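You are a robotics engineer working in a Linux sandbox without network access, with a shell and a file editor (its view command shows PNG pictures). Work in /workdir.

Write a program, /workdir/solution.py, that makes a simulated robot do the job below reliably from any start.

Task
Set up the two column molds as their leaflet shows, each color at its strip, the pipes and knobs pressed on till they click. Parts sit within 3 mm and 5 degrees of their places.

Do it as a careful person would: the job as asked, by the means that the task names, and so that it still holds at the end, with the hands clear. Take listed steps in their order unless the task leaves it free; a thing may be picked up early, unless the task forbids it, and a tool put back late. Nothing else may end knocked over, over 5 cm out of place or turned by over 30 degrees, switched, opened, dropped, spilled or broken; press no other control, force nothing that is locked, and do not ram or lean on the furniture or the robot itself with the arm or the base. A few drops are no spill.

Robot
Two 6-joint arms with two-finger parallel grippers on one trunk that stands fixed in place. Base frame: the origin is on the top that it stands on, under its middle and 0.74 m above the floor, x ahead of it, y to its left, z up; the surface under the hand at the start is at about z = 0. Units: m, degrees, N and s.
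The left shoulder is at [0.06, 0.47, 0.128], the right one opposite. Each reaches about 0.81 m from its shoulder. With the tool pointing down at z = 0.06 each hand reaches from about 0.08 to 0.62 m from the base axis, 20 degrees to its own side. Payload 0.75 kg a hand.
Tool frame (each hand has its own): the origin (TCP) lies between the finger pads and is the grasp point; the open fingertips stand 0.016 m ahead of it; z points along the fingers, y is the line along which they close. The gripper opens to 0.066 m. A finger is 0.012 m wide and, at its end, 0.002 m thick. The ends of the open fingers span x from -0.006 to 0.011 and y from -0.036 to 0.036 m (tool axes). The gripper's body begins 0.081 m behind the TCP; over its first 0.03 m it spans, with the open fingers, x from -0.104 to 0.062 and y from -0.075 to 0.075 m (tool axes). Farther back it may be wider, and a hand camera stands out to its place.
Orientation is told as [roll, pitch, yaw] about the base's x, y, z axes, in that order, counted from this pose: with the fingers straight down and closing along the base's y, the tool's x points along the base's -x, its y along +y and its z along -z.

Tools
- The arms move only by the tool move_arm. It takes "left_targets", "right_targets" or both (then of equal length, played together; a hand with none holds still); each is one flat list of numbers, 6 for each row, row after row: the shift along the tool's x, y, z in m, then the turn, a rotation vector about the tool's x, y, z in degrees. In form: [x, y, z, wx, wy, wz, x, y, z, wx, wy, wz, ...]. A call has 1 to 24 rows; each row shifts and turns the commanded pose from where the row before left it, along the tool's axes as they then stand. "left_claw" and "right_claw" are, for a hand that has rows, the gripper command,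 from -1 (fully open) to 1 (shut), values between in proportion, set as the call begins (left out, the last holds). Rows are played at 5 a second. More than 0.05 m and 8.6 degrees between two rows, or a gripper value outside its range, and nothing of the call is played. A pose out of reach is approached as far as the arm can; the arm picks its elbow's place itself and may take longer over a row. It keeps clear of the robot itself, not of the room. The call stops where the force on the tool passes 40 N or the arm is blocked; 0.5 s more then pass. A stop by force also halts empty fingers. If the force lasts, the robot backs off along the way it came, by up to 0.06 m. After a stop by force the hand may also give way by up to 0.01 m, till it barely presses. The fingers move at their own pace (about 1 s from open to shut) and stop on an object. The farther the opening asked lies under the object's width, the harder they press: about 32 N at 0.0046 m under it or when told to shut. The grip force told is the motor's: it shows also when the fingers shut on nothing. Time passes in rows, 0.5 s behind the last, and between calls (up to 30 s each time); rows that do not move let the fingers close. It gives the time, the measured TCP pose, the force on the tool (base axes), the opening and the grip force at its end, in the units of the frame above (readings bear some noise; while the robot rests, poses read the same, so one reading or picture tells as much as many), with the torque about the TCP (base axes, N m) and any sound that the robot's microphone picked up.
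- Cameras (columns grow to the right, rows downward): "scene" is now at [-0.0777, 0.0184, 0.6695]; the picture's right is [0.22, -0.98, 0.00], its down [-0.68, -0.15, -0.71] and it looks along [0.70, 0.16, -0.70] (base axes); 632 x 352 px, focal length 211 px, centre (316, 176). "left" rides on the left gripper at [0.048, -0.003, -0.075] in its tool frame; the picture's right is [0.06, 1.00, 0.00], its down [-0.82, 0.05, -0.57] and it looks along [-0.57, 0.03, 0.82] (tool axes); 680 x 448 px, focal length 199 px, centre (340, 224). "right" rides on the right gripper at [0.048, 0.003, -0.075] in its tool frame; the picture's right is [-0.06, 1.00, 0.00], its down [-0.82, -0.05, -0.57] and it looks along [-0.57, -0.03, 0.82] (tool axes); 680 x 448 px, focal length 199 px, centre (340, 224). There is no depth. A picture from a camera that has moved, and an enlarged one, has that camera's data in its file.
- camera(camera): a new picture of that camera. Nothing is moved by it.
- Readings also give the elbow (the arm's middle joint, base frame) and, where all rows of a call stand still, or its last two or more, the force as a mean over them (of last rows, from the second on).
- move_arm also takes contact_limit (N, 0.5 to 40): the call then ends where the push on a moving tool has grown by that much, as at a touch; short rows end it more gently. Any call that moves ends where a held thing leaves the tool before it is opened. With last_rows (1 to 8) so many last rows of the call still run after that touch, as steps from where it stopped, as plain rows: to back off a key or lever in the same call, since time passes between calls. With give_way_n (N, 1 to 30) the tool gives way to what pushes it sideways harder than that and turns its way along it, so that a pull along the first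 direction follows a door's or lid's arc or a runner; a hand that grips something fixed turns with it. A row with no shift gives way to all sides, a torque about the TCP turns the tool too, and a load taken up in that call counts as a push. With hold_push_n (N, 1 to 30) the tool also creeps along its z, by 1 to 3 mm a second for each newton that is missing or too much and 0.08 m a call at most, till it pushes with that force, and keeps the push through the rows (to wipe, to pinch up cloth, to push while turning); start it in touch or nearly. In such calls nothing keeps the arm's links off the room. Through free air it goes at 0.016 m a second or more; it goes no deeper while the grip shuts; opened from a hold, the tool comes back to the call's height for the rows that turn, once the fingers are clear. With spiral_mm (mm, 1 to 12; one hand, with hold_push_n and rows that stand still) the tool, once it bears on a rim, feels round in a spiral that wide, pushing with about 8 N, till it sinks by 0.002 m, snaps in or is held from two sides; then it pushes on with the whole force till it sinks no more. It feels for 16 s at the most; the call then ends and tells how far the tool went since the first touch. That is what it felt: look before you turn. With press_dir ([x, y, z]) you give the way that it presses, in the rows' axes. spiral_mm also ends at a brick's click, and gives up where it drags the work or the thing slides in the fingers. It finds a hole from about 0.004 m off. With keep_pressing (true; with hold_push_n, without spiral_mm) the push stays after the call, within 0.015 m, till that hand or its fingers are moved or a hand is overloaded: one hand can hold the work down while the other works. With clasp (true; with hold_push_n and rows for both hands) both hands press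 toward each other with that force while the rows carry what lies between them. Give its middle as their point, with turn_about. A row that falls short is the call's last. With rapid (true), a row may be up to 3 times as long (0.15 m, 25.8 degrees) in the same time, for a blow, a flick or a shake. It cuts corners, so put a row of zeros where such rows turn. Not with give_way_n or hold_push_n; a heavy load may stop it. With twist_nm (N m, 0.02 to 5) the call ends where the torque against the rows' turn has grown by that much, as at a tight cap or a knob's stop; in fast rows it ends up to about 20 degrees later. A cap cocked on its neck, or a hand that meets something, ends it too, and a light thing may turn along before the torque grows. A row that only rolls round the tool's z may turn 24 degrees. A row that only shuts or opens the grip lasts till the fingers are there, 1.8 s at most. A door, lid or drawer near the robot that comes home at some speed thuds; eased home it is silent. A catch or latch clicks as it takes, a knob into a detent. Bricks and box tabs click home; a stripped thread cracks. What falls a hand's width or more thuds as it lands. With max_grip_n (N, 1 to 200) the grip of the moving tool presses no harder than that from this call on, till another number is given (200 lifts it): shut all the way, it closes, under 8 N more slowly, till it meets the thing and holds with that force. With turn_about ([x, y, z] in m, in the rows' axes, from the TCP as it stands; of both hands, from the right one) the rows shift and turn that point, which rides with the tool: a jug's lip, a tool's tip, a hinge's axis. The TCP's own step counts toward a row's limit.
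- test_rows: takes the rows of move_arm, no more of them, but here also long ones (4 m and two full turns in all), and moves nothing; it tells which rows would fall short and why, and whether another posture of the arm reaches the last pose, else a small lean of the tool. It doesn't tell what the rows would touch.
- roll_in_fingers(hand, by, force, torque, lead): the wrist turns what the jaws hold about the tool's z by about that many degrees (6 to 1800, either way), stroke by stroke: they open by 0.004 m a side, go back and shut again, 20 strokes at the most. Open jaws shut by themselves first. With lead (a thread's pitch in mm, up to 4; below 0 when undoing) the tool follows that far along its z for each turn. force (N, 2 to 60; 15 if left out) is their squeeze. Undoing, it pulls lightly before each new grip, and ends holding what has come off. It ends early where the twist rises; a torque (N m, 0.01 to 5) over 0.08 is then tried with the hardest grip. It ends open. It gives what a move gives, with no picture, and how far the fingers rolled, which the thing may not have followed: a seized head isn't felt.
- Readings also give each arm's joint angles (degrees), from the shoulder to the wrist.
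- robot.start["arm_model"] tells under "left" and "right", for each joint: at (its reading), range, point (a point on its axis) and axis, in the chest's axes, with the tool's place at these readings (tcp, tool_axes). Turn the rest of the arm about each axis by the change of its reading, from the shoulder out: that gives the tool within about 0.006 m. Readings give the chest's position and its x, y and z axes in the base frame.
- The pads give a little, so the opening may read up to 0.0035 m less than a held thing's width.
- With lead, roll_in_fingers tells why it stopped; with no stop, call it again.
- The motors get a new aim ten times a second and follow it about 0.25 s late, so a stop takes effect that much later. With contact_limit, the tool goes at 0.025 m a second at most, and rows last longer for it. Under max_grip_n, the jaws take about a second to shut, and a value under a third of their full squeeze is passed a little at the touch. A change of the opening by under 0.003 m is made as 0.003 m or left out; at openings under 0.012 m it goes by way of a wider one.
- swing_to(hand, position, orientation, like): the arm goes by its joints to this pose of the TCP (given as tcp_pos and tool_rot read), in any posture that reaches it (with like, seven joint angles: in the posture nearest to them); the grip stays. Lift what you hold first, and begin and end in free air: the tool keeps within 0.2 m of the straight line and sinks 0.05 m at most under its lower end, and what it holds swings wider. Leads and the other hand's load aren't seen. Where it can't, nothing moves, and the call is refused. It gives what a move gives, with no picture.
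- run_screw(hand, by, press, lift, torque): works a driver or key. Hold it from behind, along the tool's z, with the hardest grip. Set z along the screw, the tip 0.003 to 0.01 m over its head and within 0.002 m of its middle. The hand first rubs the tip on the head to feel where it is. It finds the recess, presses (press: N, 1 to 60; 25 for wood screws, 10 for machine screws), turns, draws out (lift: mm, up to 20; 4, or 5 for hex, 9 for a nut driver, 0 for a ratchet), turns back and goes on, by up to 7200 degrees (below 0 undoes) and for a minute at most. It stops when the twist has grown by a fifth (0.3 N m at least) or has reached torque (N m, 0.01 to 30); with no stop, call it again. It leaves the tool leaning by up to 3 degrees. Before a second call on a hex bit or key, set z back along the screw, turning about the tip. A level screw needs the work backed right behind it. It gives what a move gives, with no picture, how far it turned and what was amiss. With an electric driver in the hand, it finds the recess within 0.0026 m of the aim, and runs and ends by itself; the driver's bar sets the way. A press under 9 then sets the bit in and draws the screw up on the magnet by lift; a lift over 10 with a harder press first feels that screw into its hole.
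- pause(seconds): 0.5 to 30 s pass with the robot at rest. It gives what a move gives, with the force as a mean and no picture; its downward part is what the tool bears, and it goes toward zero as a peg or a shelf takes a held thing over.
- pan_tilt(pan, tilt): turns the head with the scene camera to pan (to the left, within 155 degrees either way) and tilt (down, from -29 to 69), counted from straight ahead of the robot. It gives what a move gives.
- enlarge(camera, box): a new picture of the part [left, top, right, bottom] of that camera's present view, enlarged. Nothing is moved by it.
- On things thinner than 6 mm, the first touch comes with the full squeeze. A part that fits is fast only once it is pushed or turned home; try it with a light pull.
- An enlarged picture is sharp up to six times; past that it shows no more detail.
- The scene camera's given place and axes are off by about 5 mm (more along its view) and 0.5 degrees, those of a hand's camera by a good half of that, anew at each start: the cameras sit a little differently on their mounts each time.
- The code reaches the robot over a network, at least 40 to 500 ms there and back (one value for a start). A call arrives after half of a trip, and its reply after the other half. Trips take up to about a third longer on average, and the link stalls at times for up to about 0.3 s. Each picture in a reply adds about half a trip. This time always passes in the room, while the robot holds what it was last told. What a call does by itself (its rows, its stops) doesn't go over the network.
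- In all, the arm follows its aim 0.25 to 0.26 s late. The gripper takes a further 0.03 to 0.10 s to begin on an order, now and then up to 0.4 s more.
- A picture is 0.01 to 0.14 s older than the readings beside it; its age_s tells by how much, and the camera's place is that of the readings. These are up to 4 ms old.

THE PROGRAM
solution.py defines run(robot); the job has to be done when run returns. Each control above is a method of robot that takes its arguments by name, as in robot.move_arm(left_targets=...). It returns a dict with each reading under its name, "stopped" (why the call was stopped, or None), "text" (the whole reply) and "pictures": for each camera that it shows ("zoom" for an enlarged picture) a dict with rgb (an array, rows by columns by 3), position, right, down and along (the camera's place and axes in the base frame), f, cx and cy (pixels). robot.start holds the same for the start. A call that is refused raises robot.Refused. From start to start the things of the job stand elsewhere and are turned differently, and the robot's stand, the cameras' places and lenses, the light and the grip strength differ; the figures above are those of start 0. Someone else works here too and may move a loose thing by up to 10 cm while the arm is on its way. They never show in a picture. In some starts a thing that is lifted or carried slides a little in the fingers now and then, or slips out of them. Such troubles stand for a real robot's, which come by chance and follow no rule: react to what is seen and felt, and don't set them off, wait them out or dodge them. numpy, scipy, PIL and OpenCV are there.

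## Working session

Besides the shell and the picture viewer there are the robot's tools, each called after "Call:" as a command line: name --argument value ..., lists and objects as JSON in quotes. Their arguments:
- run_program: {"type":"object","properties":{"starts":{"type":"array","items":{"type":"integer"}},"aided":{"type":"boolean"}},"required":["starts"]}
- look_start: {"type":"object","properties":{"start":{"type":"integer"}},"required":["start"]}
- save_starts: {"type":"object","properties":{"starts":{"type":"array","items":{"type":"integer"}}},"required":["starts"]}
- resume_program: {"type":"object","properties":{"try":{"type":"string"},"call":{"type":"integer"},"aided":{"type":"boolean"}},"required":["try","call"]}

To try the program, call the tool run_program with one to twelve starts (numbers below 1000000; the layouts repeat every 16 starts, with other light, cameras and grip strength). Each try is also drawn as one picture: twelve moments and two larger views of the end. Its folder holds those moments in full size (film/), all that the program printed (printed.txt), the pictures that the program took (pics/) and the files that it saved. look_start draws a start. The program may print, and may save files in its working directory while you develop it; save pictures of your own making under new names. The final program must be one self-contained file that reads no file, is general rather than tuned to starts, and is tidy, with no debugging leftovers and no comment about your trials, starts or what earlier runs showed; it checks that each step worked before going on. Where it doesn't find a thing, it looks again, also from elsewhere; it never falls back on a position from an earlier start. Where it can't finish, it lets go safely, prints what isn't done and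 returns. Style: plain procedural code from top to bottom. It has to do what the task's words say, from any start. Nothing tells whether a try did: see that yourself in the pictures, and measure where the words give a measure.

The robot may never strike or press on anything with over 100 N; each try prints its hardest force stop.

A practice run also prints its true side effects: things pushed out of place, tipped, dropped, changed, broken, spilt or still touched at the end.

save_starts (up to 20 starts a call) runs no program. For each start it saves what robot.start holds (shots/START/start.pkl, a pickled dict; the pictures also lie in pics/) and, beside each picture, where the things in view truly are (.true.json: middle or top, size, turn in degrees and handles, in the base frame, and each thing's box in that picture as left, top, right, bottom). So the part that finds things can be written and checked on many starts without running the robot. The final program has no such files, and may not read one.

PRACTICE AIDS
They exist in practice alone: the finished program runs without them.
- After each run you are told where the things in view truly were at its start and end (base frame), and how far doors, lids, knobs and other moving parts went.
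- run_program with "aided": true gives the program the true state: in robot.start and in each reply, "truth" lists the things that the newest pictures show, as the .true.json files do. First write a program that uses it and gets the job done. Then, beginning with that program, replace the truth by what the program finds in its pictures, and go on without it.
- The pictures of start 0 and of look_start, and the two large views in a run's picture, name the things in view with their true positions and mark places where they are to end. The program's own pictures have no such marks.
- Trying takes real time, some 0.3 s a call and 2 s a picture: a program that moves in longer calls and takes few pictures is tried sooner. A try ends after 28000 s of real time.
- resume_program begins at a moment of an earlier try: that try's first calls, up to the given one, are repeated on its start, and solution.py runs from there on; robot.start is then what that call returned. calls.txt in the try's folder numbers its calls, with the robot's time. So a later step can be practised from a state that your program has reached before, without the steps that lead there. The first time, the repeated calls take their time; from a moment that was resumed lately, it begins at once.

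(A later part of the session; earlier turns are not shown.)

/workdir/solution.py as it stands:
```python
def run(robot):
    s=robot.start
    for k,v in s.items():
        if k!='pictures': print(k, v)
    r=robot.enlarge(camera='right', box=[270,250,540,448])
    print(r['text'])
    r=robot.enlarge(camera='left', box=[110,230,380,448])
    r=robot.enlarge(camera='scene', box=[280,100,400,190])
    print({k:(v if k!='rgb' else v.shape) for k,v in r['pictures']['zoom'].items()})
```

View /workdir/runs/002_start0/pics/001_zoom.png

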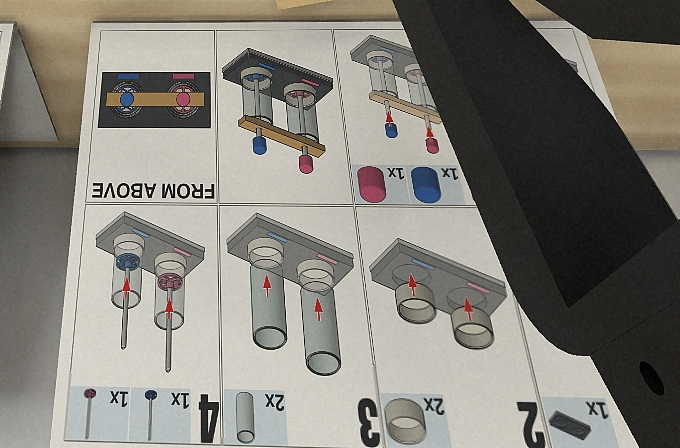

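View /workdir/runs/002_start0/pics/002_zoom.png

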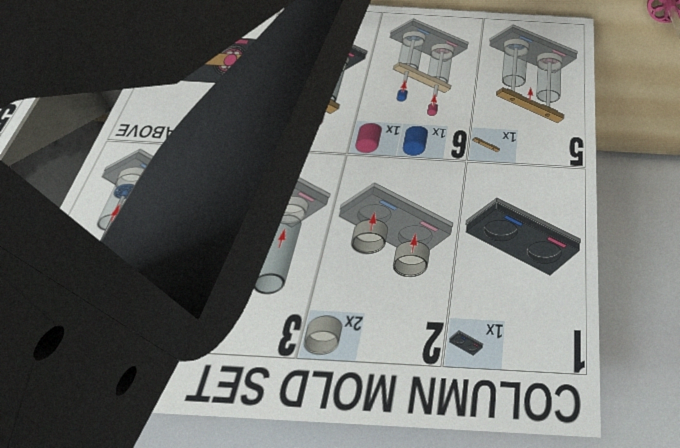

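View /workdir/runs/002_start0/film.png

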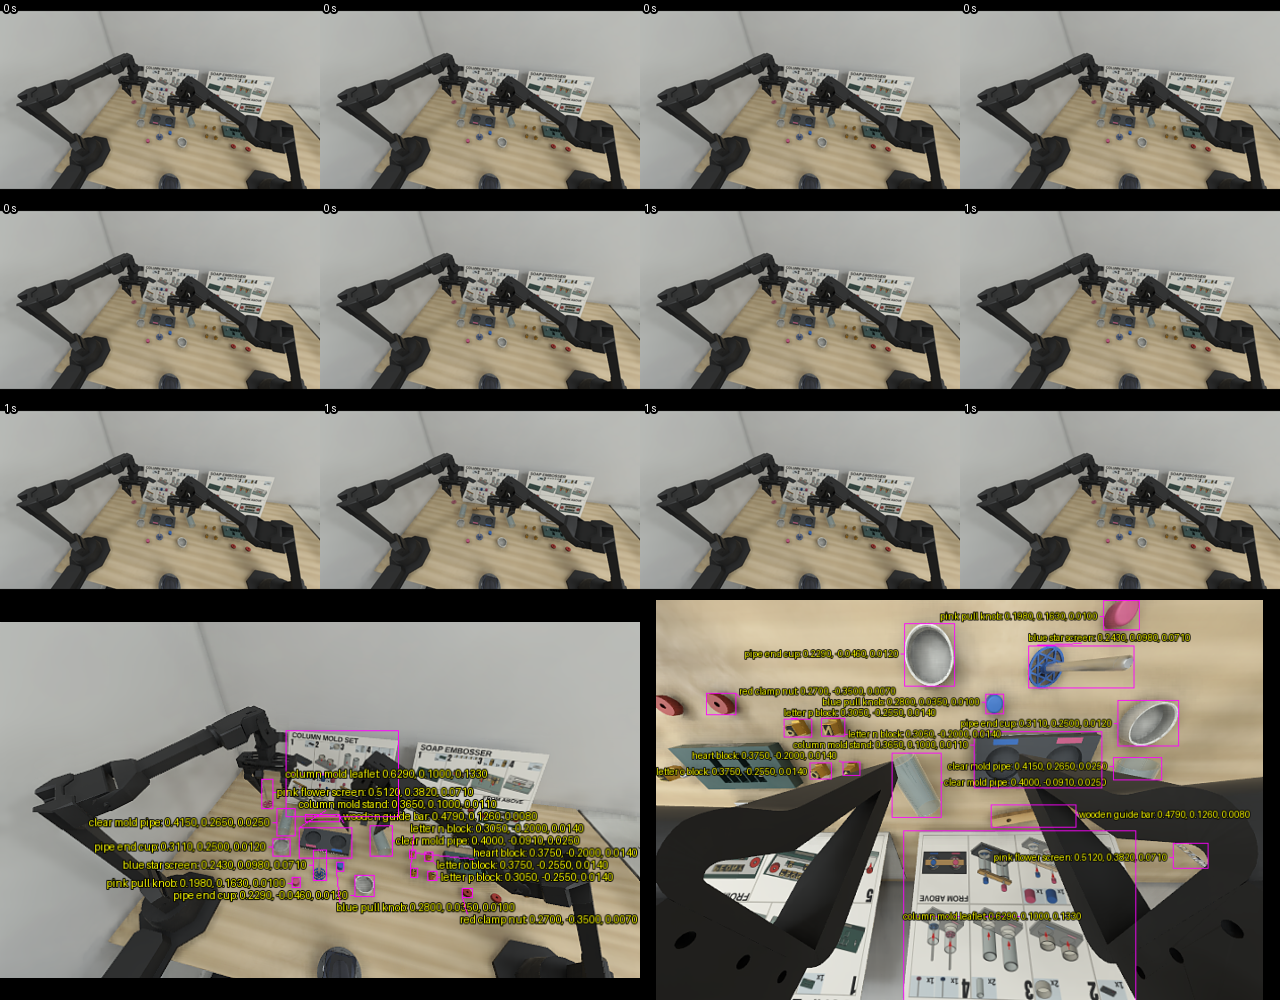

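```bash
cd /workdir; python3 - <<'E'
import json,pickle
for s in range(16):
    things={}
    for c in ['scene','left','right']:
        for t in json.load(open(f'shots/{s}/pics/000_{c}.true.json'))['things']:
            things[(t['name'],tuple(t['centre']))]=t
    st=pickle.load(open(f'shots/{s}/start.pkl','rb'))
    print('---',s, st['left_tcp_pos'],st['right_tcp_pos'],st['head pan, tilt'], st['pictures']['scene']['position'], st['pictures']['scene']['f'],st['pictures']['left']['f'],st['chest position'])
    for k,t in sorted(things.items()):
        if any(w in t['name'] for w in ['pipe','screen','knob','bar','mold']):
            print('  ',t['name'],t['centre'],t['size'],t['yaw'],t['tilt'])
E
```

```text
--- 0 [0.3365, 0.2477, 0.2636] [0.2883, -0.0106, 0.2135] [12.6, 44.4] [-0.0777  0.0184  0.6695] 210.8 199.2 [0.0001, -0.0001, 0.128]
   blue pull knob [0.28, 0.035, 0.01] [0.022, 0.022, 0.02] -100.0 0
   blue star screen [0.243, 0.098, 0.071] [0.042, 0.042, 0.142] -139.0 0
   clear mold pipe [0.4, -0.091, 0.025] [0.05, 0.05, 0.1] -161.0 90
   clear mold pipe [0.415, 0.265, 0.025] [0.05, 0.05, 0.1] -173.0 90
   column mold leaflet [0.629, 0.1, 0.133] [0.42, 0.193, 0.265] -90.0 0
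   column mold stand [0.365, 0.1, 0.011] [0.18, 0.086, 0.022] -90.0 0
   pink flower screen [0.512, 0.382, 0.071] [0.042, 0.042, 0.142] 28.0 0
   pink pull knob [0.198, 0.163, 0.01] [0.022, 0.022, 0.02] -142.0 0
   pipe end cup [0.229, -0.046, 0.012] [0.056, 0.056, 0.024] 151.0 0
   pipe end cup [0.311, 0.25, 0.012] [0.056, 0.056, 0.024] 103.0 0
   wooden guide bar [0.479, 0.126, 0.008] [0.16, 0.022, 0.015] -76.0 0
--- 1 [0.3022, 0.2898, 0.3115] [0.3956, -0.4697, 0.2033] [3.0, 52.6] [-0.0835  0.004   0.6578] 230.4 199.2 [0.0001, -0.0, 0.128]
   blue pull knob [0.269, 0.173, 0.01] [0.022, 0.022, 0.02] 60.0 0
   blue star screen [0.245, -0.068, 0.071] [0.042, 0.042, 0.142] -174.0 0
   clear mold pipe [0.366, -0.117, 0.025] [0.05, 0.05, 0.1] -59.0 90
   clear mold pipe [0.476, 0.158, 0.025] [0.05, 0.05, 0.1] 135.0 90
   pink flower screen [0.375, 0.285, 0.071] [0.042, 0.042, 0.142] 75.0 0
   pink pull knob [0.264, 0.114, 0.01] [0.022, 0.022, 0.02] 93.0 0
   pipe end cup [0.144, -0.029, 0.012] [0.056, 0.056, 0.024] 69.0 0
   pipe end cup [0.479, 0.298, 0.012] [0.056, 0.056, 0.024] -164.0 0
   wooden guide bar [0.413, 0.232, 0.008] [0.16, 0.022, 0.015] 179.0 0
--- 2 [0.3312, 0.2557, 0.2876] [0.3502, -0.0437, 0.213] [4.0, 51.7] [-0.0826  0.0055  0.6591] 281.6 199.2 [-0.0001, -0.0, 0.1279]
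   blue pull knob [0.243, 0.031, 0.01] [0.022, 0.022, 0.02] -36.0 0
   blue star screen [0.168, -0.016, 0.071] [0.042, 0.042, 0.142] -137.0 0
   clear mold pipe [0.436, -0.089, 0.025] [0.05, 0.05, 0.1] 19.0 90
   clear mold pipe [0.484, 0.372, 0.025] [0.05, 0.05, 0.1] 89.0 90
   column mold leaflet [0.621, 0.103, 0.133] [0.42, 0.193, 0.265] -90.0 0
   column mold stand [0.365, 0.1, 0.011] [0.18, 0.086, 0.022] -90.0 0
   pink flower screen [0.366, 0.272, 0.071] [0.042, 0.042, 0.142] 143.0 0
   pink pull knob [0.219, 0.266, 0.01] [0.022, 0.022, 0.02] -23.0 0
   pipe end cup [0.166, 0.183, 0.012] [0.056, 0.056, 0.024] -35.0 0
   pipe end cup [0.329, -0.047, 0.012] [0.056, 0.056, 0.024] -17.0 0
   wooden guide bar [0.481, 0.136, 0.008] [0.16, 0.022, 0.015] -101.0 0
--- 3 [0.2982, 0.2927, 0.2739] [0.2888, -0.0031, 0.2132] [15.0, 56.3] [-0.0898  0.0189  0.653 ] 284.7 199.2 [0.0001, -0.0001, 0.1281]
   blue pull knob [0.193, -0.03, 0.01] [0.022, 0.022, 0.02] -110.0 0
   blue star screen [0.472, 0.059, 0.071] [0.042, 0.042, 0.142] -143.0 0
   clear mold pipe [0.427, -0.105, 0.025] [0.05, 0.05, 0.1] 128.0 90
   clear mold pipe [0.476, 0.278, 0.05] [0.05, 0.05, 0.1] -89.0 0
   column mold leaflet [0.62, 0.085, 0.133] [0.42, 0.193, 0.265] -91.0 0
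   column mold stand [0.365, 0.1, 0.011] [0.18, 0.086, 0.022] -90.0 0
   pink flower screen [0.157, 0.079, 0.071] [0.042, 0.042, 0.142] 159.0 0
   pink pull knob [0.27, 0.165, 0.01] [0.022, 0.022, 0.02] -66.0 0
   pipe end cup [0.263, 0.26, 0.012] [0.056, 0.056, 0.024] 31.0 0
   pipe end cup [0.316, -0.134, 0.012] [0.056, 0.056, 0.024] -166.0 0
   wooden guide bar [0.336, 0.376, 0.008] [0.16, 0.022, 0.015] 23.0 0
--- 4 [0.299, 0.1891, 0.2481] [0.348, -0.0579, 0.213] [21.5, 45.2] [-0.0822  0.0306  0.6682] 217.1 199.2 [-0.0001, 0.0001, 0.1281]
   blue pull knob [0.194, 0.119, 0.01] [0.022, 0.022, 0.02] -136.0 0
   blue star screen [0.375, -0.042, 0.071] [0.042, 0.042, 0.142] 117.0 0
   clear mold pipe [0.466, -0.182, 0.025] [0.05, 0.05, 0.1] -98.0 90
   clear mold pipe [0.467, 0.288, 0.025] [0.05, 0.05, 0.1] 155.0 90
   column mold leaflet [0.629, 0.1, 0.133] [0.42, 0.193, 0.265] -90.0 0
   column mold stand [0.365, 0.1, 0.011] [0.18, 0.086, 0.022] -90.0 0
   pink flower screen [0.332, 0.253, 0.071] [0.042, 0.042, 0.142] -62.0 0
   pink pull knob [0.276, 0.108, 0.01] [0.022, 0.022, 0.02] 78.0 0
   pipe end cup [0.268, -0.061, 0.012] [0.056, 0.056, 0.024] 151.0 0
   pipe end cup [0.484, 0.176, 0.012] [0.056, 0.056, 0.024] 180.0 0
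   wooden guide bar [0.47, 0.052, 0.008] [0.16, 0.022, 0.015] -105.0 0
--- 5 [0.3628, 0.2062, 0.2151] [0.3469, -0.0637, 0.2135] [3.2, 59.9] [-0.0916  0.0038  0.6486] 232.3 199.2 [-0.0001, -0.0001, 0.128]
   blue pull knob [0.199, -0.034, 0.01] [0.022, 0.022, 0.02] 166.0 0
   blue star screen [0.125, 0.113, 0.071] [0.042, 0.042, 0.142] 162.0 0
   clear mold pipe [0.377, -0.08, 0.025] [0.05, 0.05, 0.1] -8.0 90
   clear mold pipe [0.46, 0.33, 0.025] [0.05, 0.05, 0.1] 178.0 90
   column mold leaflet [0.629, 0.1, 0.133] [0.42, 0.193, 0.265] -90.0 0
   column mold stand [0.365, 0.1, 0.011] [0.18, 0.086, 0.022] -90.0 0
   pink flower screen [0.266, 0.149, 0.071] [0.042, 0.042, 0.142] -15.0 0
   pink pull knob [0.266, 0.068, 0.01] [0.022, 0.022, 0.02] -2.0 0
   pipe end cup [0.26, -0.125, 0.012] [0.056, 0.056, 0.024] -130.0 0
   pipe end cup [0.335, 0.248, 0.012] [0.056, 0.056, 0.024] -157.0 0
   wooden guide bar [0.471, 0.107, 0.008] [0.16, 0.022, 0.015] 71.0 0
--- 6 [0.3275, 0.3019, 0.2501] [0.2892, 0.0046, 0.2134] [15.6, 57.1] [-0.0908  0.0192  0.6521] 272.2 199.2 [0.0, -0.0001, 0.1281]
   blue pull knob [0.258, -0.036, 0.01] [0.022, 0.022, 0.02] 59.0 0
   blue star screen [0.374, -0.053, 0.071] [0.042, 0.042, 0.142] 68.0 0
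   clear mold pipe [0.451, -0.153, 0.025] [0.05, 0.05, 0.1] -126.0 90
   clear mold pipe [0.478, 0.226, 0.025] [0.05, 0.05, 0.1] -1.0 90
   column mold leaflet [0.629, 0.1, 0.133] [0.42, 0.193, 0.265] -90.0 0
   column mold stand [0.365, 0.1, 0.011] [0.18, 0.086, 0.022] -90.0 0
   pink flower screen [0.165, -0.026, 0.071] [0.042, 0.042, 0.142] -154.0 0
   pink pull knob [0.212, 0.058, 0.01] [0.022, 0.022, 0.02] 138.0 0
   pipe end cup [0.304, 0.255, 0.012] [0.056, 0.056, 0.024] 173.0 0
   pipe end cup [0.398, 0.242, 0.012] [0.056, 0.056, 0.024] -148.0 0
   wooden guide bar [0.456, 0.081, 0.008] [0.16, 0.022, 0.015] -81.0 0
--- 7 [0.3279, 0.4181, 0.2892] [0.2889, 0.005, 0.2127] [22.9, 59.5] [-0.0964  0.0268  0.649 ] 282.8 199.2 [0.0, -0.0, 0.1281]
   blue pull knob [0.26, 0.099, 0.01] [0.022, 0.022, 0.02] -67.0 0
   blue star screen [0.405, -0.144, 0.071] [0.042, 0.042, 0.142] 113.0 0
   clear mold pipe [0.456, -0.034, 0.025] [0.05, 0.05, 0.1] 35.0 90
   clear mold pipe [0.472, 0.367, 0.025] [0.05, 0.05, 0.1] -180.0 90
   column mold leaflet [0.629, 0.1, 0.133] [0.42, 0.193, 0.265] -90.0 0
   column mold stand [0.365, 0.1, 0.011] [0.18, 0.086, 0.022] -90.0 0
   pink flower screen [0.359, 0.281, 0.071] [0.042, 0.042, 0.142] -129.0 0
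   pink pull knob [0.123, 0.154, 0.01] [0.022, 0.022, 0.02] -94.0 0
   pipe end cup [0.251, -0.058, 0.012] [0.056, 0.056, 0.024] 6.0 0
   pipe end cup [0.269, 0.26, 0.012] [0.056, 0.056, 0.024] 95.0 0
   wooden guide bar [0.197, 0.097, 0.008] [0.16, 0.022, 0.015] 104.0 0
--- 8 [0.2823, 0.3962, 0.3264] [0.3954, -0.4705, 0.2029] [21.2, 51.0] [-0.087   0.0284  0.6601] 268.4 199.2 [-0.0, -0.0001, 0.1279]
   blue pull knob [0.202, 0.064, 0.01] [0.022, 0.022, 0.02] -165.0 0
   blue star screen [0.441, -0.07, 0.071] [0.042, 0.042, 0.142] 156.0 0
   clear mold pipe [0.434, 0.05, 0.025] [0.05, 0.05, 0.1] -178.0 90
   clear mold pipe [0.472, 0.312, 0.025] [0.05, 0.05, 0.1] 75.0 90
   pink flower screen [0.363, 0.452, 0.071] [0.042, 0.042, 0.142] -8.0 0
   pink pull knob [0.209, 0.298, 0.01] [0.022, 0.022, 0.02] 170.0 0
   pipe end cup [0.176, 0.191, 0.012] [0.056, 0.056, 0.024] 40.0 0
   pipe end cup [0.315, 0.039, 0.012] [0.056, 0.056, 0.024] 76.0 0
   wooden guide bar [0.234, 0.375, 0.008] [0.16, 0.022, 0.015] -8.0 0
--- 9 [0.3381, 0.3157, 0.2523] [0.2892, 0.0068, 0.2129] [14.9, 66.7] [-0.1021  0.0154  0.641 ] 242.3 199.2 [-0.0001, 0.0001, 0.128]
   blue pull knob [0.115, -0.031, 0.01] [0.022, 0.022, 0.02] 178.0 0
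   blue star screen [0.271, -0.124, 0.071] [0.042, 0.042, 0.142] -146.0 0
   clear mold pipe [0.384, 0.266, 0.025] [0.05, 0.05, 0.1] 17.0 90
   clear mold pipe [0.397, -0.06, 0.025] [0.05, 0.05, 0.1] 31.0 90
   column mold leaflet [0.579, 0.1, 0.133] [0.42, 0.193, 0.265] -90.0 0
   column mold stand [0.315, 0.1, 0.011] [0.18, 0.086, 0.022] -90.0 0
   pink flower screen [0.202, 0.082, 0.071] [0.042, 0.042, 0.142] 5.0 0
   pink pull knob [0.235, 0.173, 0.01] [0.022, 0.022, 0.02] 92.0 0
   pipe end cup [0.209, -0.029, 0.012] [0.056, 0.056, 0.024] 48.0 0
   pipe end cup [0.233, 0.265, 0.012] [0.056, 0.056, 0.024] 163.0 0
   wooden guide bar [0.417, 0.105, 0.008] [0.16, 0.022, 0.015] -70.0 0
--- 10 [0.3294, 0.2579, 0.2686] [0.343, -0.081, 0.2139] [8.8, 60.3] [-0.0928  0.0104  0.648 ] 251.7 199.2 [0.0001, -0.0002, 0.128]
   blue pull knob [0.233, -0.017, 0.01] [0.022, 0.022, 0.02] -69.0 0
   blue star screen [0.299, -0.053, 0.071] [0.042, 0.042, 0.142] 68.0 0
   clear mold pipe [0.455, -0.124, 0.025] [0.05, 0.05, 0.1] -159.0 90
   clear mold pipe [0.457, 0.331, 0.025] [0.05, 0.05, 0.1] -140.0 90
   column mold leaflet [0.629, 0.1, 0.133] [0.42, 0.193, 0.265] -90.0 0
   column mold stand [0.365, 0.1, 0.011] [0.18, 0.086, 0.022] -90.0 0
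   pink flower screen [0.344, 0.246, 0.071] [0.042, 0.042, 0.142] 22.0 0
   pink pull knob [0.266, 0.123, 0.01] [0.022, 0.022, 0.02] 58.0 0
   pipe end cup [0.111, -0.055, 0.012] [0.056, 0.056, 0.024] -112.0 0
   pipe end cup [0.144, 0.187, 0.012] [0.056, 0.056, 0.024] -7.0 0
   wooden guide bar [0.49, 0.095, 0.008] [0.16, 0.022, 0.015] -96.0 0
--- 11 [0.3596, 0.2632, 0.2153] [0.3456, -0.0724, 0.2135] [3.6, 55.3] [-0.0863  0.0047  0.6543] 248.3 199.2 [-0.0001, -0.0, 0.128]
   blue pull knob [0.223, 0.129, 0.01] [0.022, 0.022, 0.02] 130.0 0
   blue star screen [0.182, -0.017, 0.071] [0.042, 0.042, 0.142] 44.0 0
   clear mold pipe [0.442, -0.076, 0.025] [0.05, 0.05, 0.1] 160.0 90
   clear mold pipe [0.525, 0.372, 0.025] [0.05, 0.05, 0.1] 148.0 90
   column mold leaflet [0.63, 0.079, 0.133] [0.42, 0.193, 0.265] -89.0 0
   column mold stand [0.365, 0.1, 0.011] [0.18, 0.086, 0.022] -90.0 0
   pink flower screen [0.232, 0.253, 0.071] [0.042, 0.042, 0.142] -67.0 0
   pink pull knob [0.267, 0.099, 0.01] [0.022, 0.022, 0.02] -85.0 0
   pipe end cup [0.294, -0.076, 0.012] [0.056, 0.056, 0.024] 158.0 0
   pipe end cup [0.42, 0.271, 0.012] [0.056, 0.056, 0.024] -66.0 0
   wooden guide bar [0.467, 0.074, 0.008] [0.16, 0.022, 0.015] -73.0 0
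--- 12 [0.2715, 0.2275, 0.3257] [0.3519, -0.0301, 0.213] [-5.1, 56.9] [-0.0882 -0.0064  0.6523] 216.8 199.2 [0.0001, 0.0001, 0.128]
   blue pull knob [0.262, -0.056, 0.01] [0.022, 0.022, 0.02] 107.0 0
   blue star screen [0.205, 0.084, 0.071] [0.042, 0.042, 0.142] -115.0 0
   clear mold pipe [0.358, -0.122, 0.025] [0.05, 0.05, 0.1] -34.0 90
   clear mold pipe [0.407, 0.287, 0.025] [0.05, 0.05, 0.1] -114.0 90
   column mold leaflet [0.579, 0.1, 0.133] [0.42, 0.193, 0.265] -90.0 0
   column mold stand [0.315, 0.1, 0.011] [0.18, 0.086, 0.022] -90.0 0
   pink flower screen [0.216, 0.313, 0.071] [0.042, 0.042, 0.142] 48.0 0
   pink pull knob [0.215, 0.142, 0.01] [0.022, 0.022, 0.02] -62.0 0
   pipe end cup [0.098, 0.219, 0.012] [0.056, 0.056, 0.024] 127.0 0
   pipe end cup [0.134, -0.087, 0.012] [0.056, 0.056, 0.024] -50.0 0
   wooden guide bar [0.419, 0.075, 0.008] [0.16, 0.022, 0.015] 78.0 0
--- 13 [0.3192, 0.3567, 0.2422] [0.3953, -0.4693, 0.2035] [0.7, 65.0] [-0.0978  0.0007  0.6428] 210.5 199.2 [-0.0001, 0.0001, 0.128]
   blue pull knob [0.28, -0.042, 0.01] [0.022, 0.022, 0.02] 88.0 0
   blue star screen [0.476, 0.187, 0.071] [0.042, 0.042, 0.142] -145.0 0
   clear mold pipe [0.411, -0.04, 0.025] [0.05, 0.05, 0.1] 9.0 90
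   clear mold pipe [0.456, 0.338, 0.025] [0.05, 0.05, 0.1] 90.0 90
   pink flower screen [0.379, 0.251, 0.071] [0.042, 0.042, 0.142] -53.0 0
   pink pull knob [0.148, 0.172, 0.01] [0.022, 0.022, 0.02] -39.0 0
   pipe end cup [0.165, 0.017, 0.012] [0.056, 0.056, 0.024] -118.0 0
   pipe end cup [0.257, 0.162, 0.012] [0.056, 0.056, 0.024] -64.0 0
   wooden guide bar [0.325, 0.375, 0.008] [0.16, 0.022, 0.015] 170.0 0
--- 14 [0.3134, 0.277, 0.3315] [0.2878, -0.0163, 0.2131] [25.1, 52.4] [-0.0904  0.0325  0.658 ] 210.7 199.2 [-0.0001, -0.0001, 0.1282]
   blue pull knob [0.215, 0.229, 0.01] [0.022, 0.022, 0.02] -8.0 0
   blue star screen [0.263, 0.012, 0.071] [0.042, 0.042, 0.142] 125.0 0
   clear mold pipe [0.367, -0.032, 0.025] [0.05, 0.05, 0.1] -91.0 90
   clear mold pipe [0.45, 0.301, 0.025] [0.05, 0.05, 0.1] -59.0 90
   column mold stand [0.365, 0.15, 0.011] [0.18, 0.086, 0.022] -90.0 0
   pink flower screen [0.273, 0.132, 0.071] [0.042, 0.042, 0.142] -112.0 0
   pink pull knob [0.154, 0.096, 0.01] [0.022, 0.022, 0.02] 51.0 0
   pipe end cup [0.117, 0.227, 0.012] [0.056, 0.056, 0.024] 127.0 0
   pipe end cup [0.46, -0.132, 0.012] [0.056, 0.056, 0.024] -115.0 0
   wooden guide bar [0.446, 0.003, 0.008] [0.16, 0.022, 0.015] 99.0 0
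--- 15 [0.3438, 0.472, 0.3272] [0.3952, -0.4698, 0.203] [19.8, 55.8] [-0.091   0.0249  0.6537] 268.1 199.2 [-0.0, 0.0001, 0.1281]
   blue pull knob [0.229, -0.031, 0.01] [0.022, 0.022, 0.02] -176.0 0
   blue star screen [0.262, 0.066, 0.071] [0.042, 0.042, 0.142] -83.0 0
   clear mold pipe [0.418, -0.142, 0.025] [0.05, 0.05, 0.1] 172.0 90
   clear mold pipe [0.43, 0.262, 0.025] [0.05, 0.05, 0.1] 27.0 90
   pink flower screen [0.453, 0.369, 0.071] [0.042, 0.042, 0.142] 54.0 0
   pink pull knob [0.291, 0.159, 0.01] [0.022, 0.022, 0.02] -93.0 0
   pipe end cup [0.183, 0.178, 0.012] [0.056, 0.056, 0.024] -68.0 0
   pipe end cup [0.194, 0.087, 0.012] [0.056, 0.056, 0.024] -92.0 0
   wooden guide bar [0.25, 0.346, 0.008] [0.16, 0.022, 0.015] 157.0 0
```

```bash
cd /workdir; mkdir -p tmp; python3 - <<'E'
import json,pickle,cv2,numpy as np
for g in range(2):
    ims=[]
    for s in range(g*8,g*8+8):
        st=pickle.load(open(f'shots/{s}/start.pkl','rb'))
        im=st['pictures']['scene']['rgb'].copy()
        cv2.putText(im,str(s),(5,20),0,0.7,(255,0,0),2)
        ims.append(im)
    M=np.vstack([np.hstack(ims[i:i+2]) for i in range(0,8,2)])
    cv2.imwrite(f'tmp/m{g}.png',M[:,:,::-1])
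E
```

```text
(no output)
```

View /workdir/tmp/m0.png

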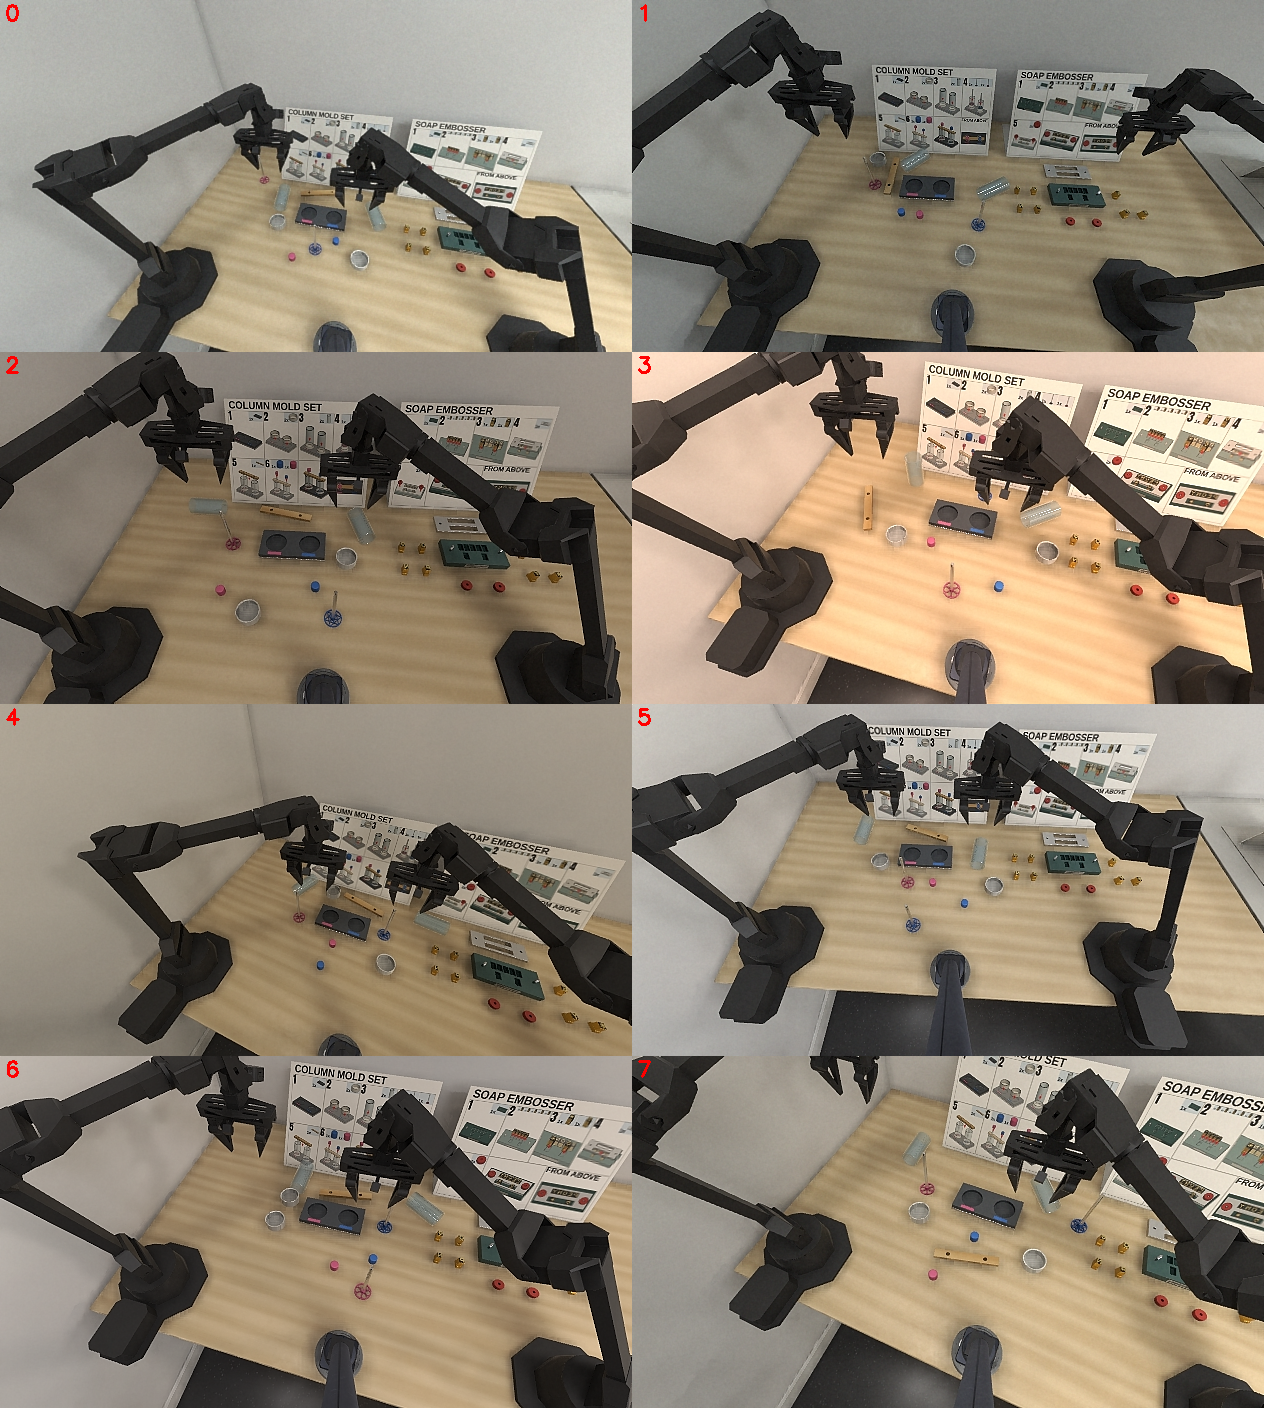

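View /workdir/tmp/m1.png

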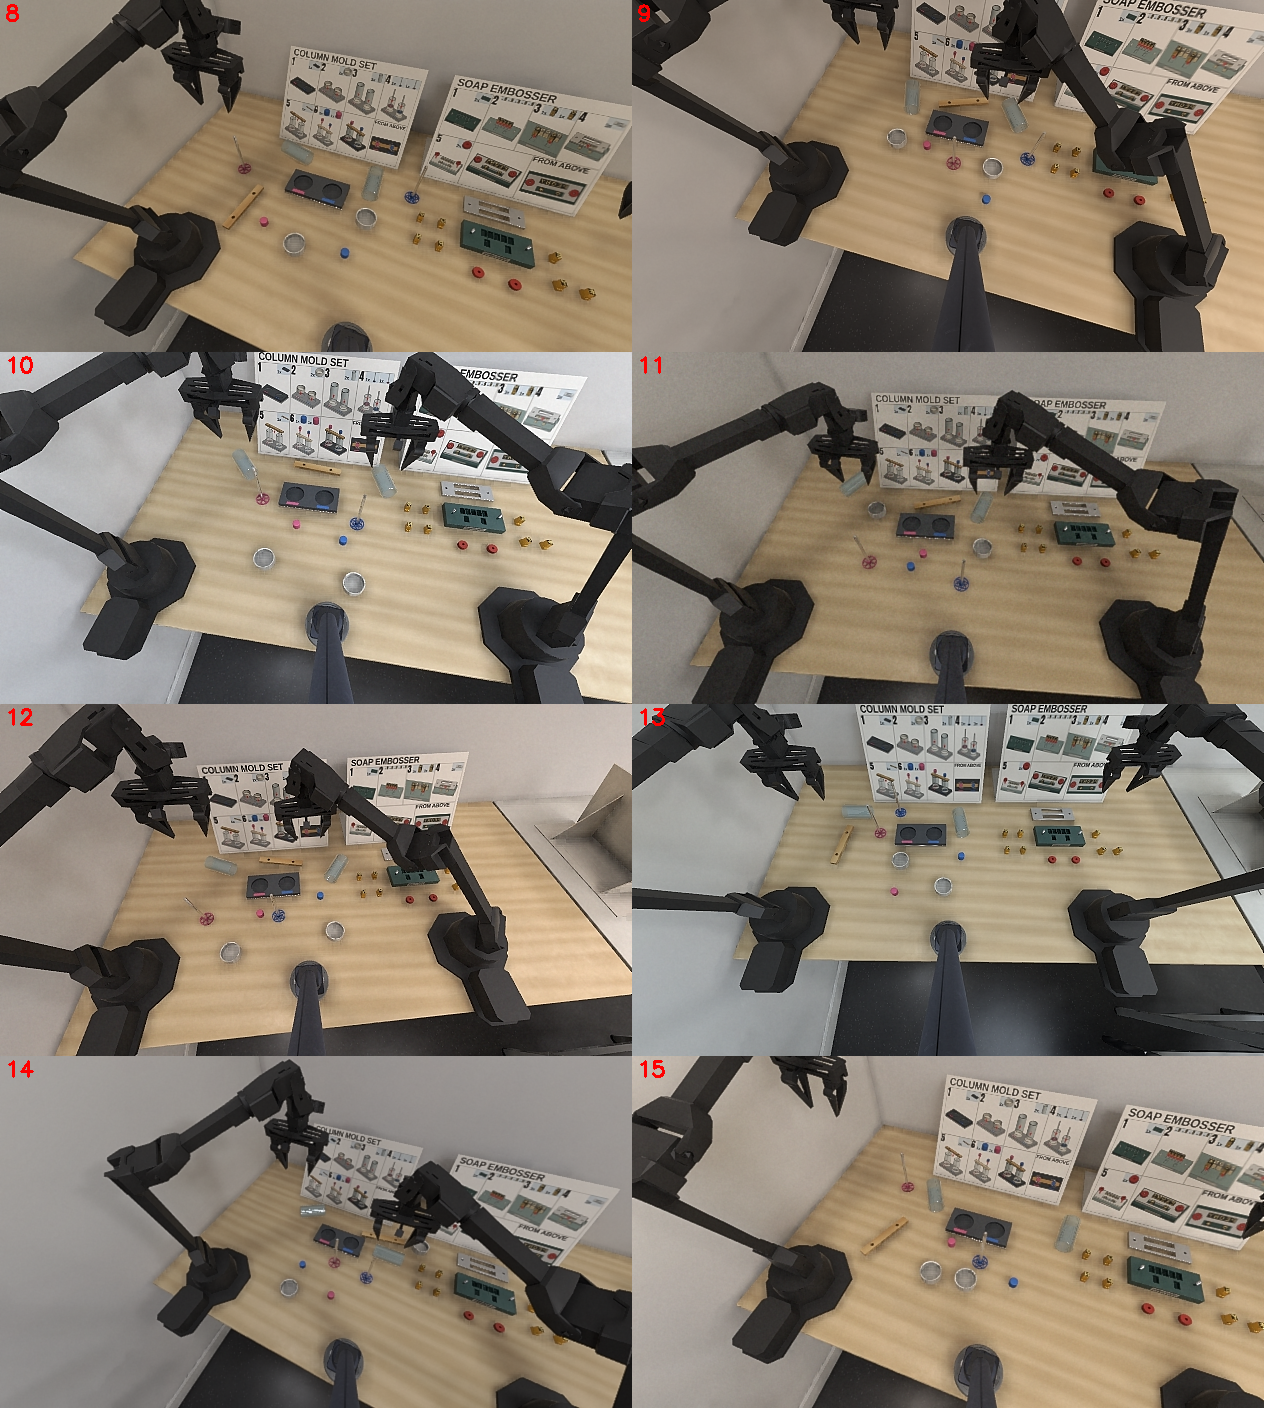

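```bash
cd /workdir; pip list 2>/dev/null | head -40; mkdir -p dev; cat > dev/base0.py <<'E'
import numpy as np, pickle, time
from scipy.spatial.transform import Rotation as Rot
R0=np.diag([-1.,1,-1])
def rpy2R(r): return Rot.from_euler('xyz',r,degrees=True).as_matrix()@R0
def R2rpy(R): return Rot.from_matrix(R@R0).as_euler('xyz',degrees=True)
def pose(p,R):
    T=np.eye(4);T[:3,:3]=R;T[:3,3]=p;return T
def read(r,h): return pose(r[h+'_tcp_pos'],rpy2R(r[h+'_tool_rot']))
def rows_between(A,B,step=0.04,astep=7):
    rv=Rot.from_matrix(A[:3,:3].T@B[:3,:3]).as_rotvec()
    d=B[:3,3]-A[:3,3]
    n=int(max(1,np.ceil(np.linalg.norm(d)/step),np.ceil(np.degrees(np.linalg.norm(rv))/astep)))
    rows=[]
    for i in range(n):
        R=A[:3,:3]@Rot.from_rotvec(rv*i/n).as_matrix()
        rows.append(list(R.T@d/n)+list(np.degrees(rv)/n))
    return rows
class S: pass
def init(robot):
    S.robot=robot;S.r=robot.start;S.cmd={h:read(robot.start,h) for h in('left','right')};S.log=[]
def show(h,tag=''):
    r=S.r;T=read(r,h);C=S.cmd[h]
    print(tag,'t',r['clock'],h,r[h+'_tcp_pos'],r[h+'_tool_rot'],'err mm',np.round((T[:3,3]-C[:3,3])*1000,1),'deg',np.round(Rot.from_matrix(T[:3,:3]@C[:3,:3].T).as_rotvec(degrees=True),1),'F',r[h+'_ft_force'],'w',r[h+'_grip_width'],'q',r[h+'_joint angles'],r['stopped'])
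def goto(h,T,**kw):
    rows=rows_between(S.cmd[h],T)
    while rows:
        part,rows=rows[:24],rows[24:]
        S.r=S.robot.move_arm(**{h+'_targets':[float(x) for row in part for x in row]},**kw)
    S.cmd[h]=T.copy()
    return S.r
def snap(cam,box=None,tag=''):
    r=S.robot.camera(camera=cam) if box is None else S.robot.enlarge(camera=cam,box=box)
    p=r['pictures'][cam if box is None else 'zoom']
    S.log.append(dict(cam=cam,box=box,tag=tag,pic=p,r={k:v for k,v in S.r.items() if k!='pictures'},r2={k:v for k,v in r.items() if k!='pictures'},cmd={k:v.copy() for k,v in S.cmd.items()}))
    return p
def dump(): pickle.dump(S.log,open('log.pkl','wb'))
def proj(p,X):
    d=np.asarray(X)-p['position'];z=d@p['along']
    return np.stack([p['cx']+p['f']*(d@p['right'])/z,p['cy']+p['f']*(d@p['down'])/z],-1)
def zoom_at(cam,p,X,k=6,tag=''):
    H,W=p['rgb'].shape[:2];u,v=proj(p,X);w,h=W/k,H/k
    l=int(np.clip(u-w/2,0,W-w-1));t=int(np.clip(v-h/2,0,H-h-1))
    return snap(cam,[l,t,l+int(round(w)),t+int(round(h))],tag)
E
cat dev/base0.py > solution.py; cat >> solution.py <<'E'
def run(robot):
    init(robot)
    import os,sys
    print(os.getcwd(),os.path.exists('/workdir/dev'),os.cpu_count(),sys.version)
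    t0=time.time()
    for i in range(3):
        r=goto('left',S.cmd['left']);show('left','zero')
    print(r['text']);print(r.keys(), r['pictures'].keys())
    print('time',time.time()-t0)
    goto('right',pose([0.3,-0.4,0.25],rpy2R([0,0,0])));show('right')
    T=pose([0.3,0.15,0.22],rpy2R([0,0,0]))
    goto('left',T);show('left')
    for ax in range(3):
      for sg in (1,-1):
        for i in range(5):
            T=T.copy();T[ax,3]+=0.001*sg
            goto('left',T);show('left',f'step{ax}{sg}')
    print('time',time.time()-t0)
    goto('left',pose([0.3,0.4,0.25],rpy2R([0,0,0])));show('left')
    p=snap('scene')
    for X in ([0.365,0.1,0.01],[0.243,0.098,0.07],[0.4,-0.091,0.025],[0.479,0.126,0.008],[0.229,-0.046,0.012]):
        zoom_at('scene',p,X)
    zoom_at('scene',p,[0.629,0.1,0.133],3)
    zoom_at('scene',p,[0.6,0.0,0.07],6)
    zoom_at('scene',p,[0.6,0.2,0.07],6)
    print('time',time.time()-t0)
    dump()
E
```

```text
(no output)
```

Call:
run_program --starts '[0]'

```text
start 0: the program ran to its end; ended at 41 s after 45 calls; force stops 0; side effects: none; picture: runs/003_start0/film.png
truly, at the start (base frame, m): pipe end cup middle [0.311, 0.25, 0.012], turned 103.0 degrees; pink flower screen middle [0.512, 0.382, 0.071], turned 28.0 degrees; pipe end cup middle [0.229, -0.046, 0.012], turned 151.0 degrees; blue star screen middle [0.243, 0.098, 0.071], turned -139.0 degrees; wooden guide bar middle [0.479, 0.126, 0.008], turned -76.0 degrees; clear mold pipe middle [0.415, 0.265, 0.025], turned -173.0 degrees; pink pull knob middle [0.198, 0.163, 0.01], turned -142.0 degrees; clear mold pipe middle [0.4, -0.091, 0.025], turned -161.0 degrees; blue pull knob middle [0.28, 0.035, 0.01], turned -100.0 degrees; column mold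 stand middle [0.365, 0.1, 0.011], turned -90.0 degrees; letter n block middle [0.305, -0.2, 0.014], turned -94.0 degrees; heart block middle [0.375, -0.2, 0.014], turned -93.0 degrees; letter p block middle [0.305, -0.255, 0.014], turned -85.0 degrees; letter o block middle [0.375, -0.255, 0.014], turned -87.0 degrees; column mold leaflet middle [0.629, 0.1, 0.133], turned -90.0 degrees; red clamp nut middle [0.27, -0.35, 0.007], turned 0.0 degrees
truly, at the end (base frame, m): pipe end cup middle [0.311, 0.25, 0.012], turned 103.0 degrees; pink flower screen middle [0.512, 0.382, 0.071], turned 28.0 degrees; pipe end cup middle [0.229, -0.046, 0.012], turned 151.0 degrees; blue star screen middle [0.243, 0.098, 0.071], turned -139.0 degrees; wooden guide bar middle [0.479, 0.126, 0.008], turned -76.0 degrees; clear mold pipe middle [0.415, 0.265, 0.025], turned -173.0 degrees; pink pull knob middle [0.198, 0.163, 0.01], turned -142.0 degrees; clear mold pipe middle [0.4, -0.091, 0.025], turned -161.0 degrees; blue pull knob middle [0.28, 0.035, 0.01], turned -100.0 degrees; red clamp nut middle [0.27, -0.43, 0.007], turned 0.0 degrees; embosser bed middle [0.365, -0.39, 0.022], turned -90.0 degrees; red clamp nut middle [0.27, -0.35, 0.007], turned 0.0 degrees; letter p block middle [0.305, -0.255, 0.014], turned -85.0 degrees; letter o block middle [0.375, -0.255, 0.014], turned -87.0 degrees; clamp frame middle [0.47, -0.39, 0.005], turned -90.0 degrees; letter n block middle [0.305, -0.2, 0.014], turned -94.0 degrees
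.6 -4.7] deg [ 0.5  0.3 -0. ] F [-0.1, 1.3, -0.8] w 0.0659 q [52.9, 7.9, 0.0, 82.4, -0.1, 90.3, 52.9] None
step1-1 t 24.9 left [0.3005, 0.1524, 0.2161] [0.4, 0.2, 0.0] err mm [ 0.5  1.4 -3.9] deg [ 0.4  0.2 -0. ] F [-2.4, 2.2, -1.7] w 0.0659 q [52.9, 7.9, 0.0, 82.3, -0.1, 90.3, 52.9] None
step1-1 t 25.8 left [0.301, 0.1513, 0.2182] [0.2, 0.0, 0.0] err mm [ 1.   1.3 -1.8] deg [0.2 0.  0. ] F [-1.2, 3.0, -2.5] w 0.0659 q [53.0, 7.9, 0.0, 81.9, -0.1, 90.4, 52.9] None
step21 t 26.8 left [0.3006, 0.1508, 0.219] [0.1, 0.0, 0.0] err mm [ 0.6  0.8 -2. ] deg [0.1 0.  0. ] F [-1.4, 2.6, -1.3] w 0.0659 q [53.1, 7.9, 0.0, 81.8, -0.1, 90.4, 53.0] None
step21 t 27.8 left [0.2999, 0.1509, 0.2191] [0.3, 0.1, 0.0] err mm [-0.1  0.9 -2.9] deg [ 0.3  0.1 -0. ] F [-1.9, 1.6, -2.4] w 0.0659 q [53.1, 7.9, 0.0, 81.8, -0.1, 90.7, 53.0] None
step21 t 28.7 left [0.2999, 0.1509, 0.2193] [0.3, 0.1, 0.0] err mm [-0.1  0.9 -3.7] deg [ 0.3  0.1 -0. ] F [-0.7, 1.3, -2.4] w 0.0659 q [53.1, 7.9, 0.0, 81.7, -0.1, 90.7, 53.0] None
step21 t 29.6 left [0.3003, 0.1506, 0.2218] [0.1, 0.0, 0.0] err mm [ 0.3  0.6 -2.2] deg [0.1 0.  0. ] F [-1.6, 2.5, -2.1] w 0.0659 q [53.1, 7.9, 0.0, 81.3, -0.1, 91.0, 53.0] None
step21 t 30.6 left [0.3002, 0.1506, 0.222] [0.2, 0.0, 0.0] err mm [ 0.2  0.6 -3. ] deg [0.2 0.  0. ] F [-1.9, 2.0, -2.2] w 0.0659 q [53.1, 7.9, 0.0, 81.2, -0.1, 91.1, 53.0] None
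step2-1 t 31.6 left [0.3003, 0.1506, 0.2221] [0.2, 0.0, 0.0] err mm [ 0.3  0.6 -1.9] deg [0.2 0.  0. ] F [-2.9, 2.6, -2.4] w 0.0659 q [53.1, 7.9, 0.0, 81.2, -0.1, 91.1, 53.0] None
step2-1 t 32.5 left [0.3002, 0.1504, 0.2222] [0.1, 0.0, 0.0] err mm [ 0.2  0.4 -0.8] deg [0.1 0.  0. ] F [1.1, -0.2, 0.8] w 0.0659 q [53.1, 7.9, 0.0, 81.2, -0.1, 91.1, 53.1] None
step2-1 t 33.5 left [0.3004, 0.1502, 0.2222] [0.1, -0.1, 0.0] err mm [0.4 0.2 0.2] deg [ 0.1 -0.1  0. ] F [0.7, -0.8, 1.3] w 0.0659 q [53.1, 7.9, 0.0, 81.2, -0.1, 91.0, 53.1] None
step2-1 t 34.4 left [0.3007, 0.1497, 0.2222] [0.0, -0.2, 0.0] err mm [ 0.7 -0.3  1.2] deg [ 0.  -0.2  0. ] F [0.8, -0.7, 2.0] w 0.0659 q [53.1, 7.9, 0.0, 81.2, -0.1, 90.8, 53.1] None
step2-1 t 35.4 left [0.3006, 0.1498, 0.2209] [-0.1, -0.2, 0.0] err mm [ 0.6 -0.2  0.9] deg [-0.1 -0.2 -0. ] F [1.2, -1.7, 2.2] w 0.0659 q [53.1, 7.9, 0.0, 81.4, -0.1, 90.6, 53.1] None
time 18.977426290512085
 t 37.5 left [0.303, 0.3985, 0.2501] [-0.4, -0.1, 0.1] err mm [ 3.  -1.5  0.1] deg [-0.4 -0.1  0.1] F [3.8, -1.0, 1.2] w 0.0659 q [16.1, -20.0, 0.0, 106.3, 0.3, 93.5, 16.2] None
time 24.882187843322754
```

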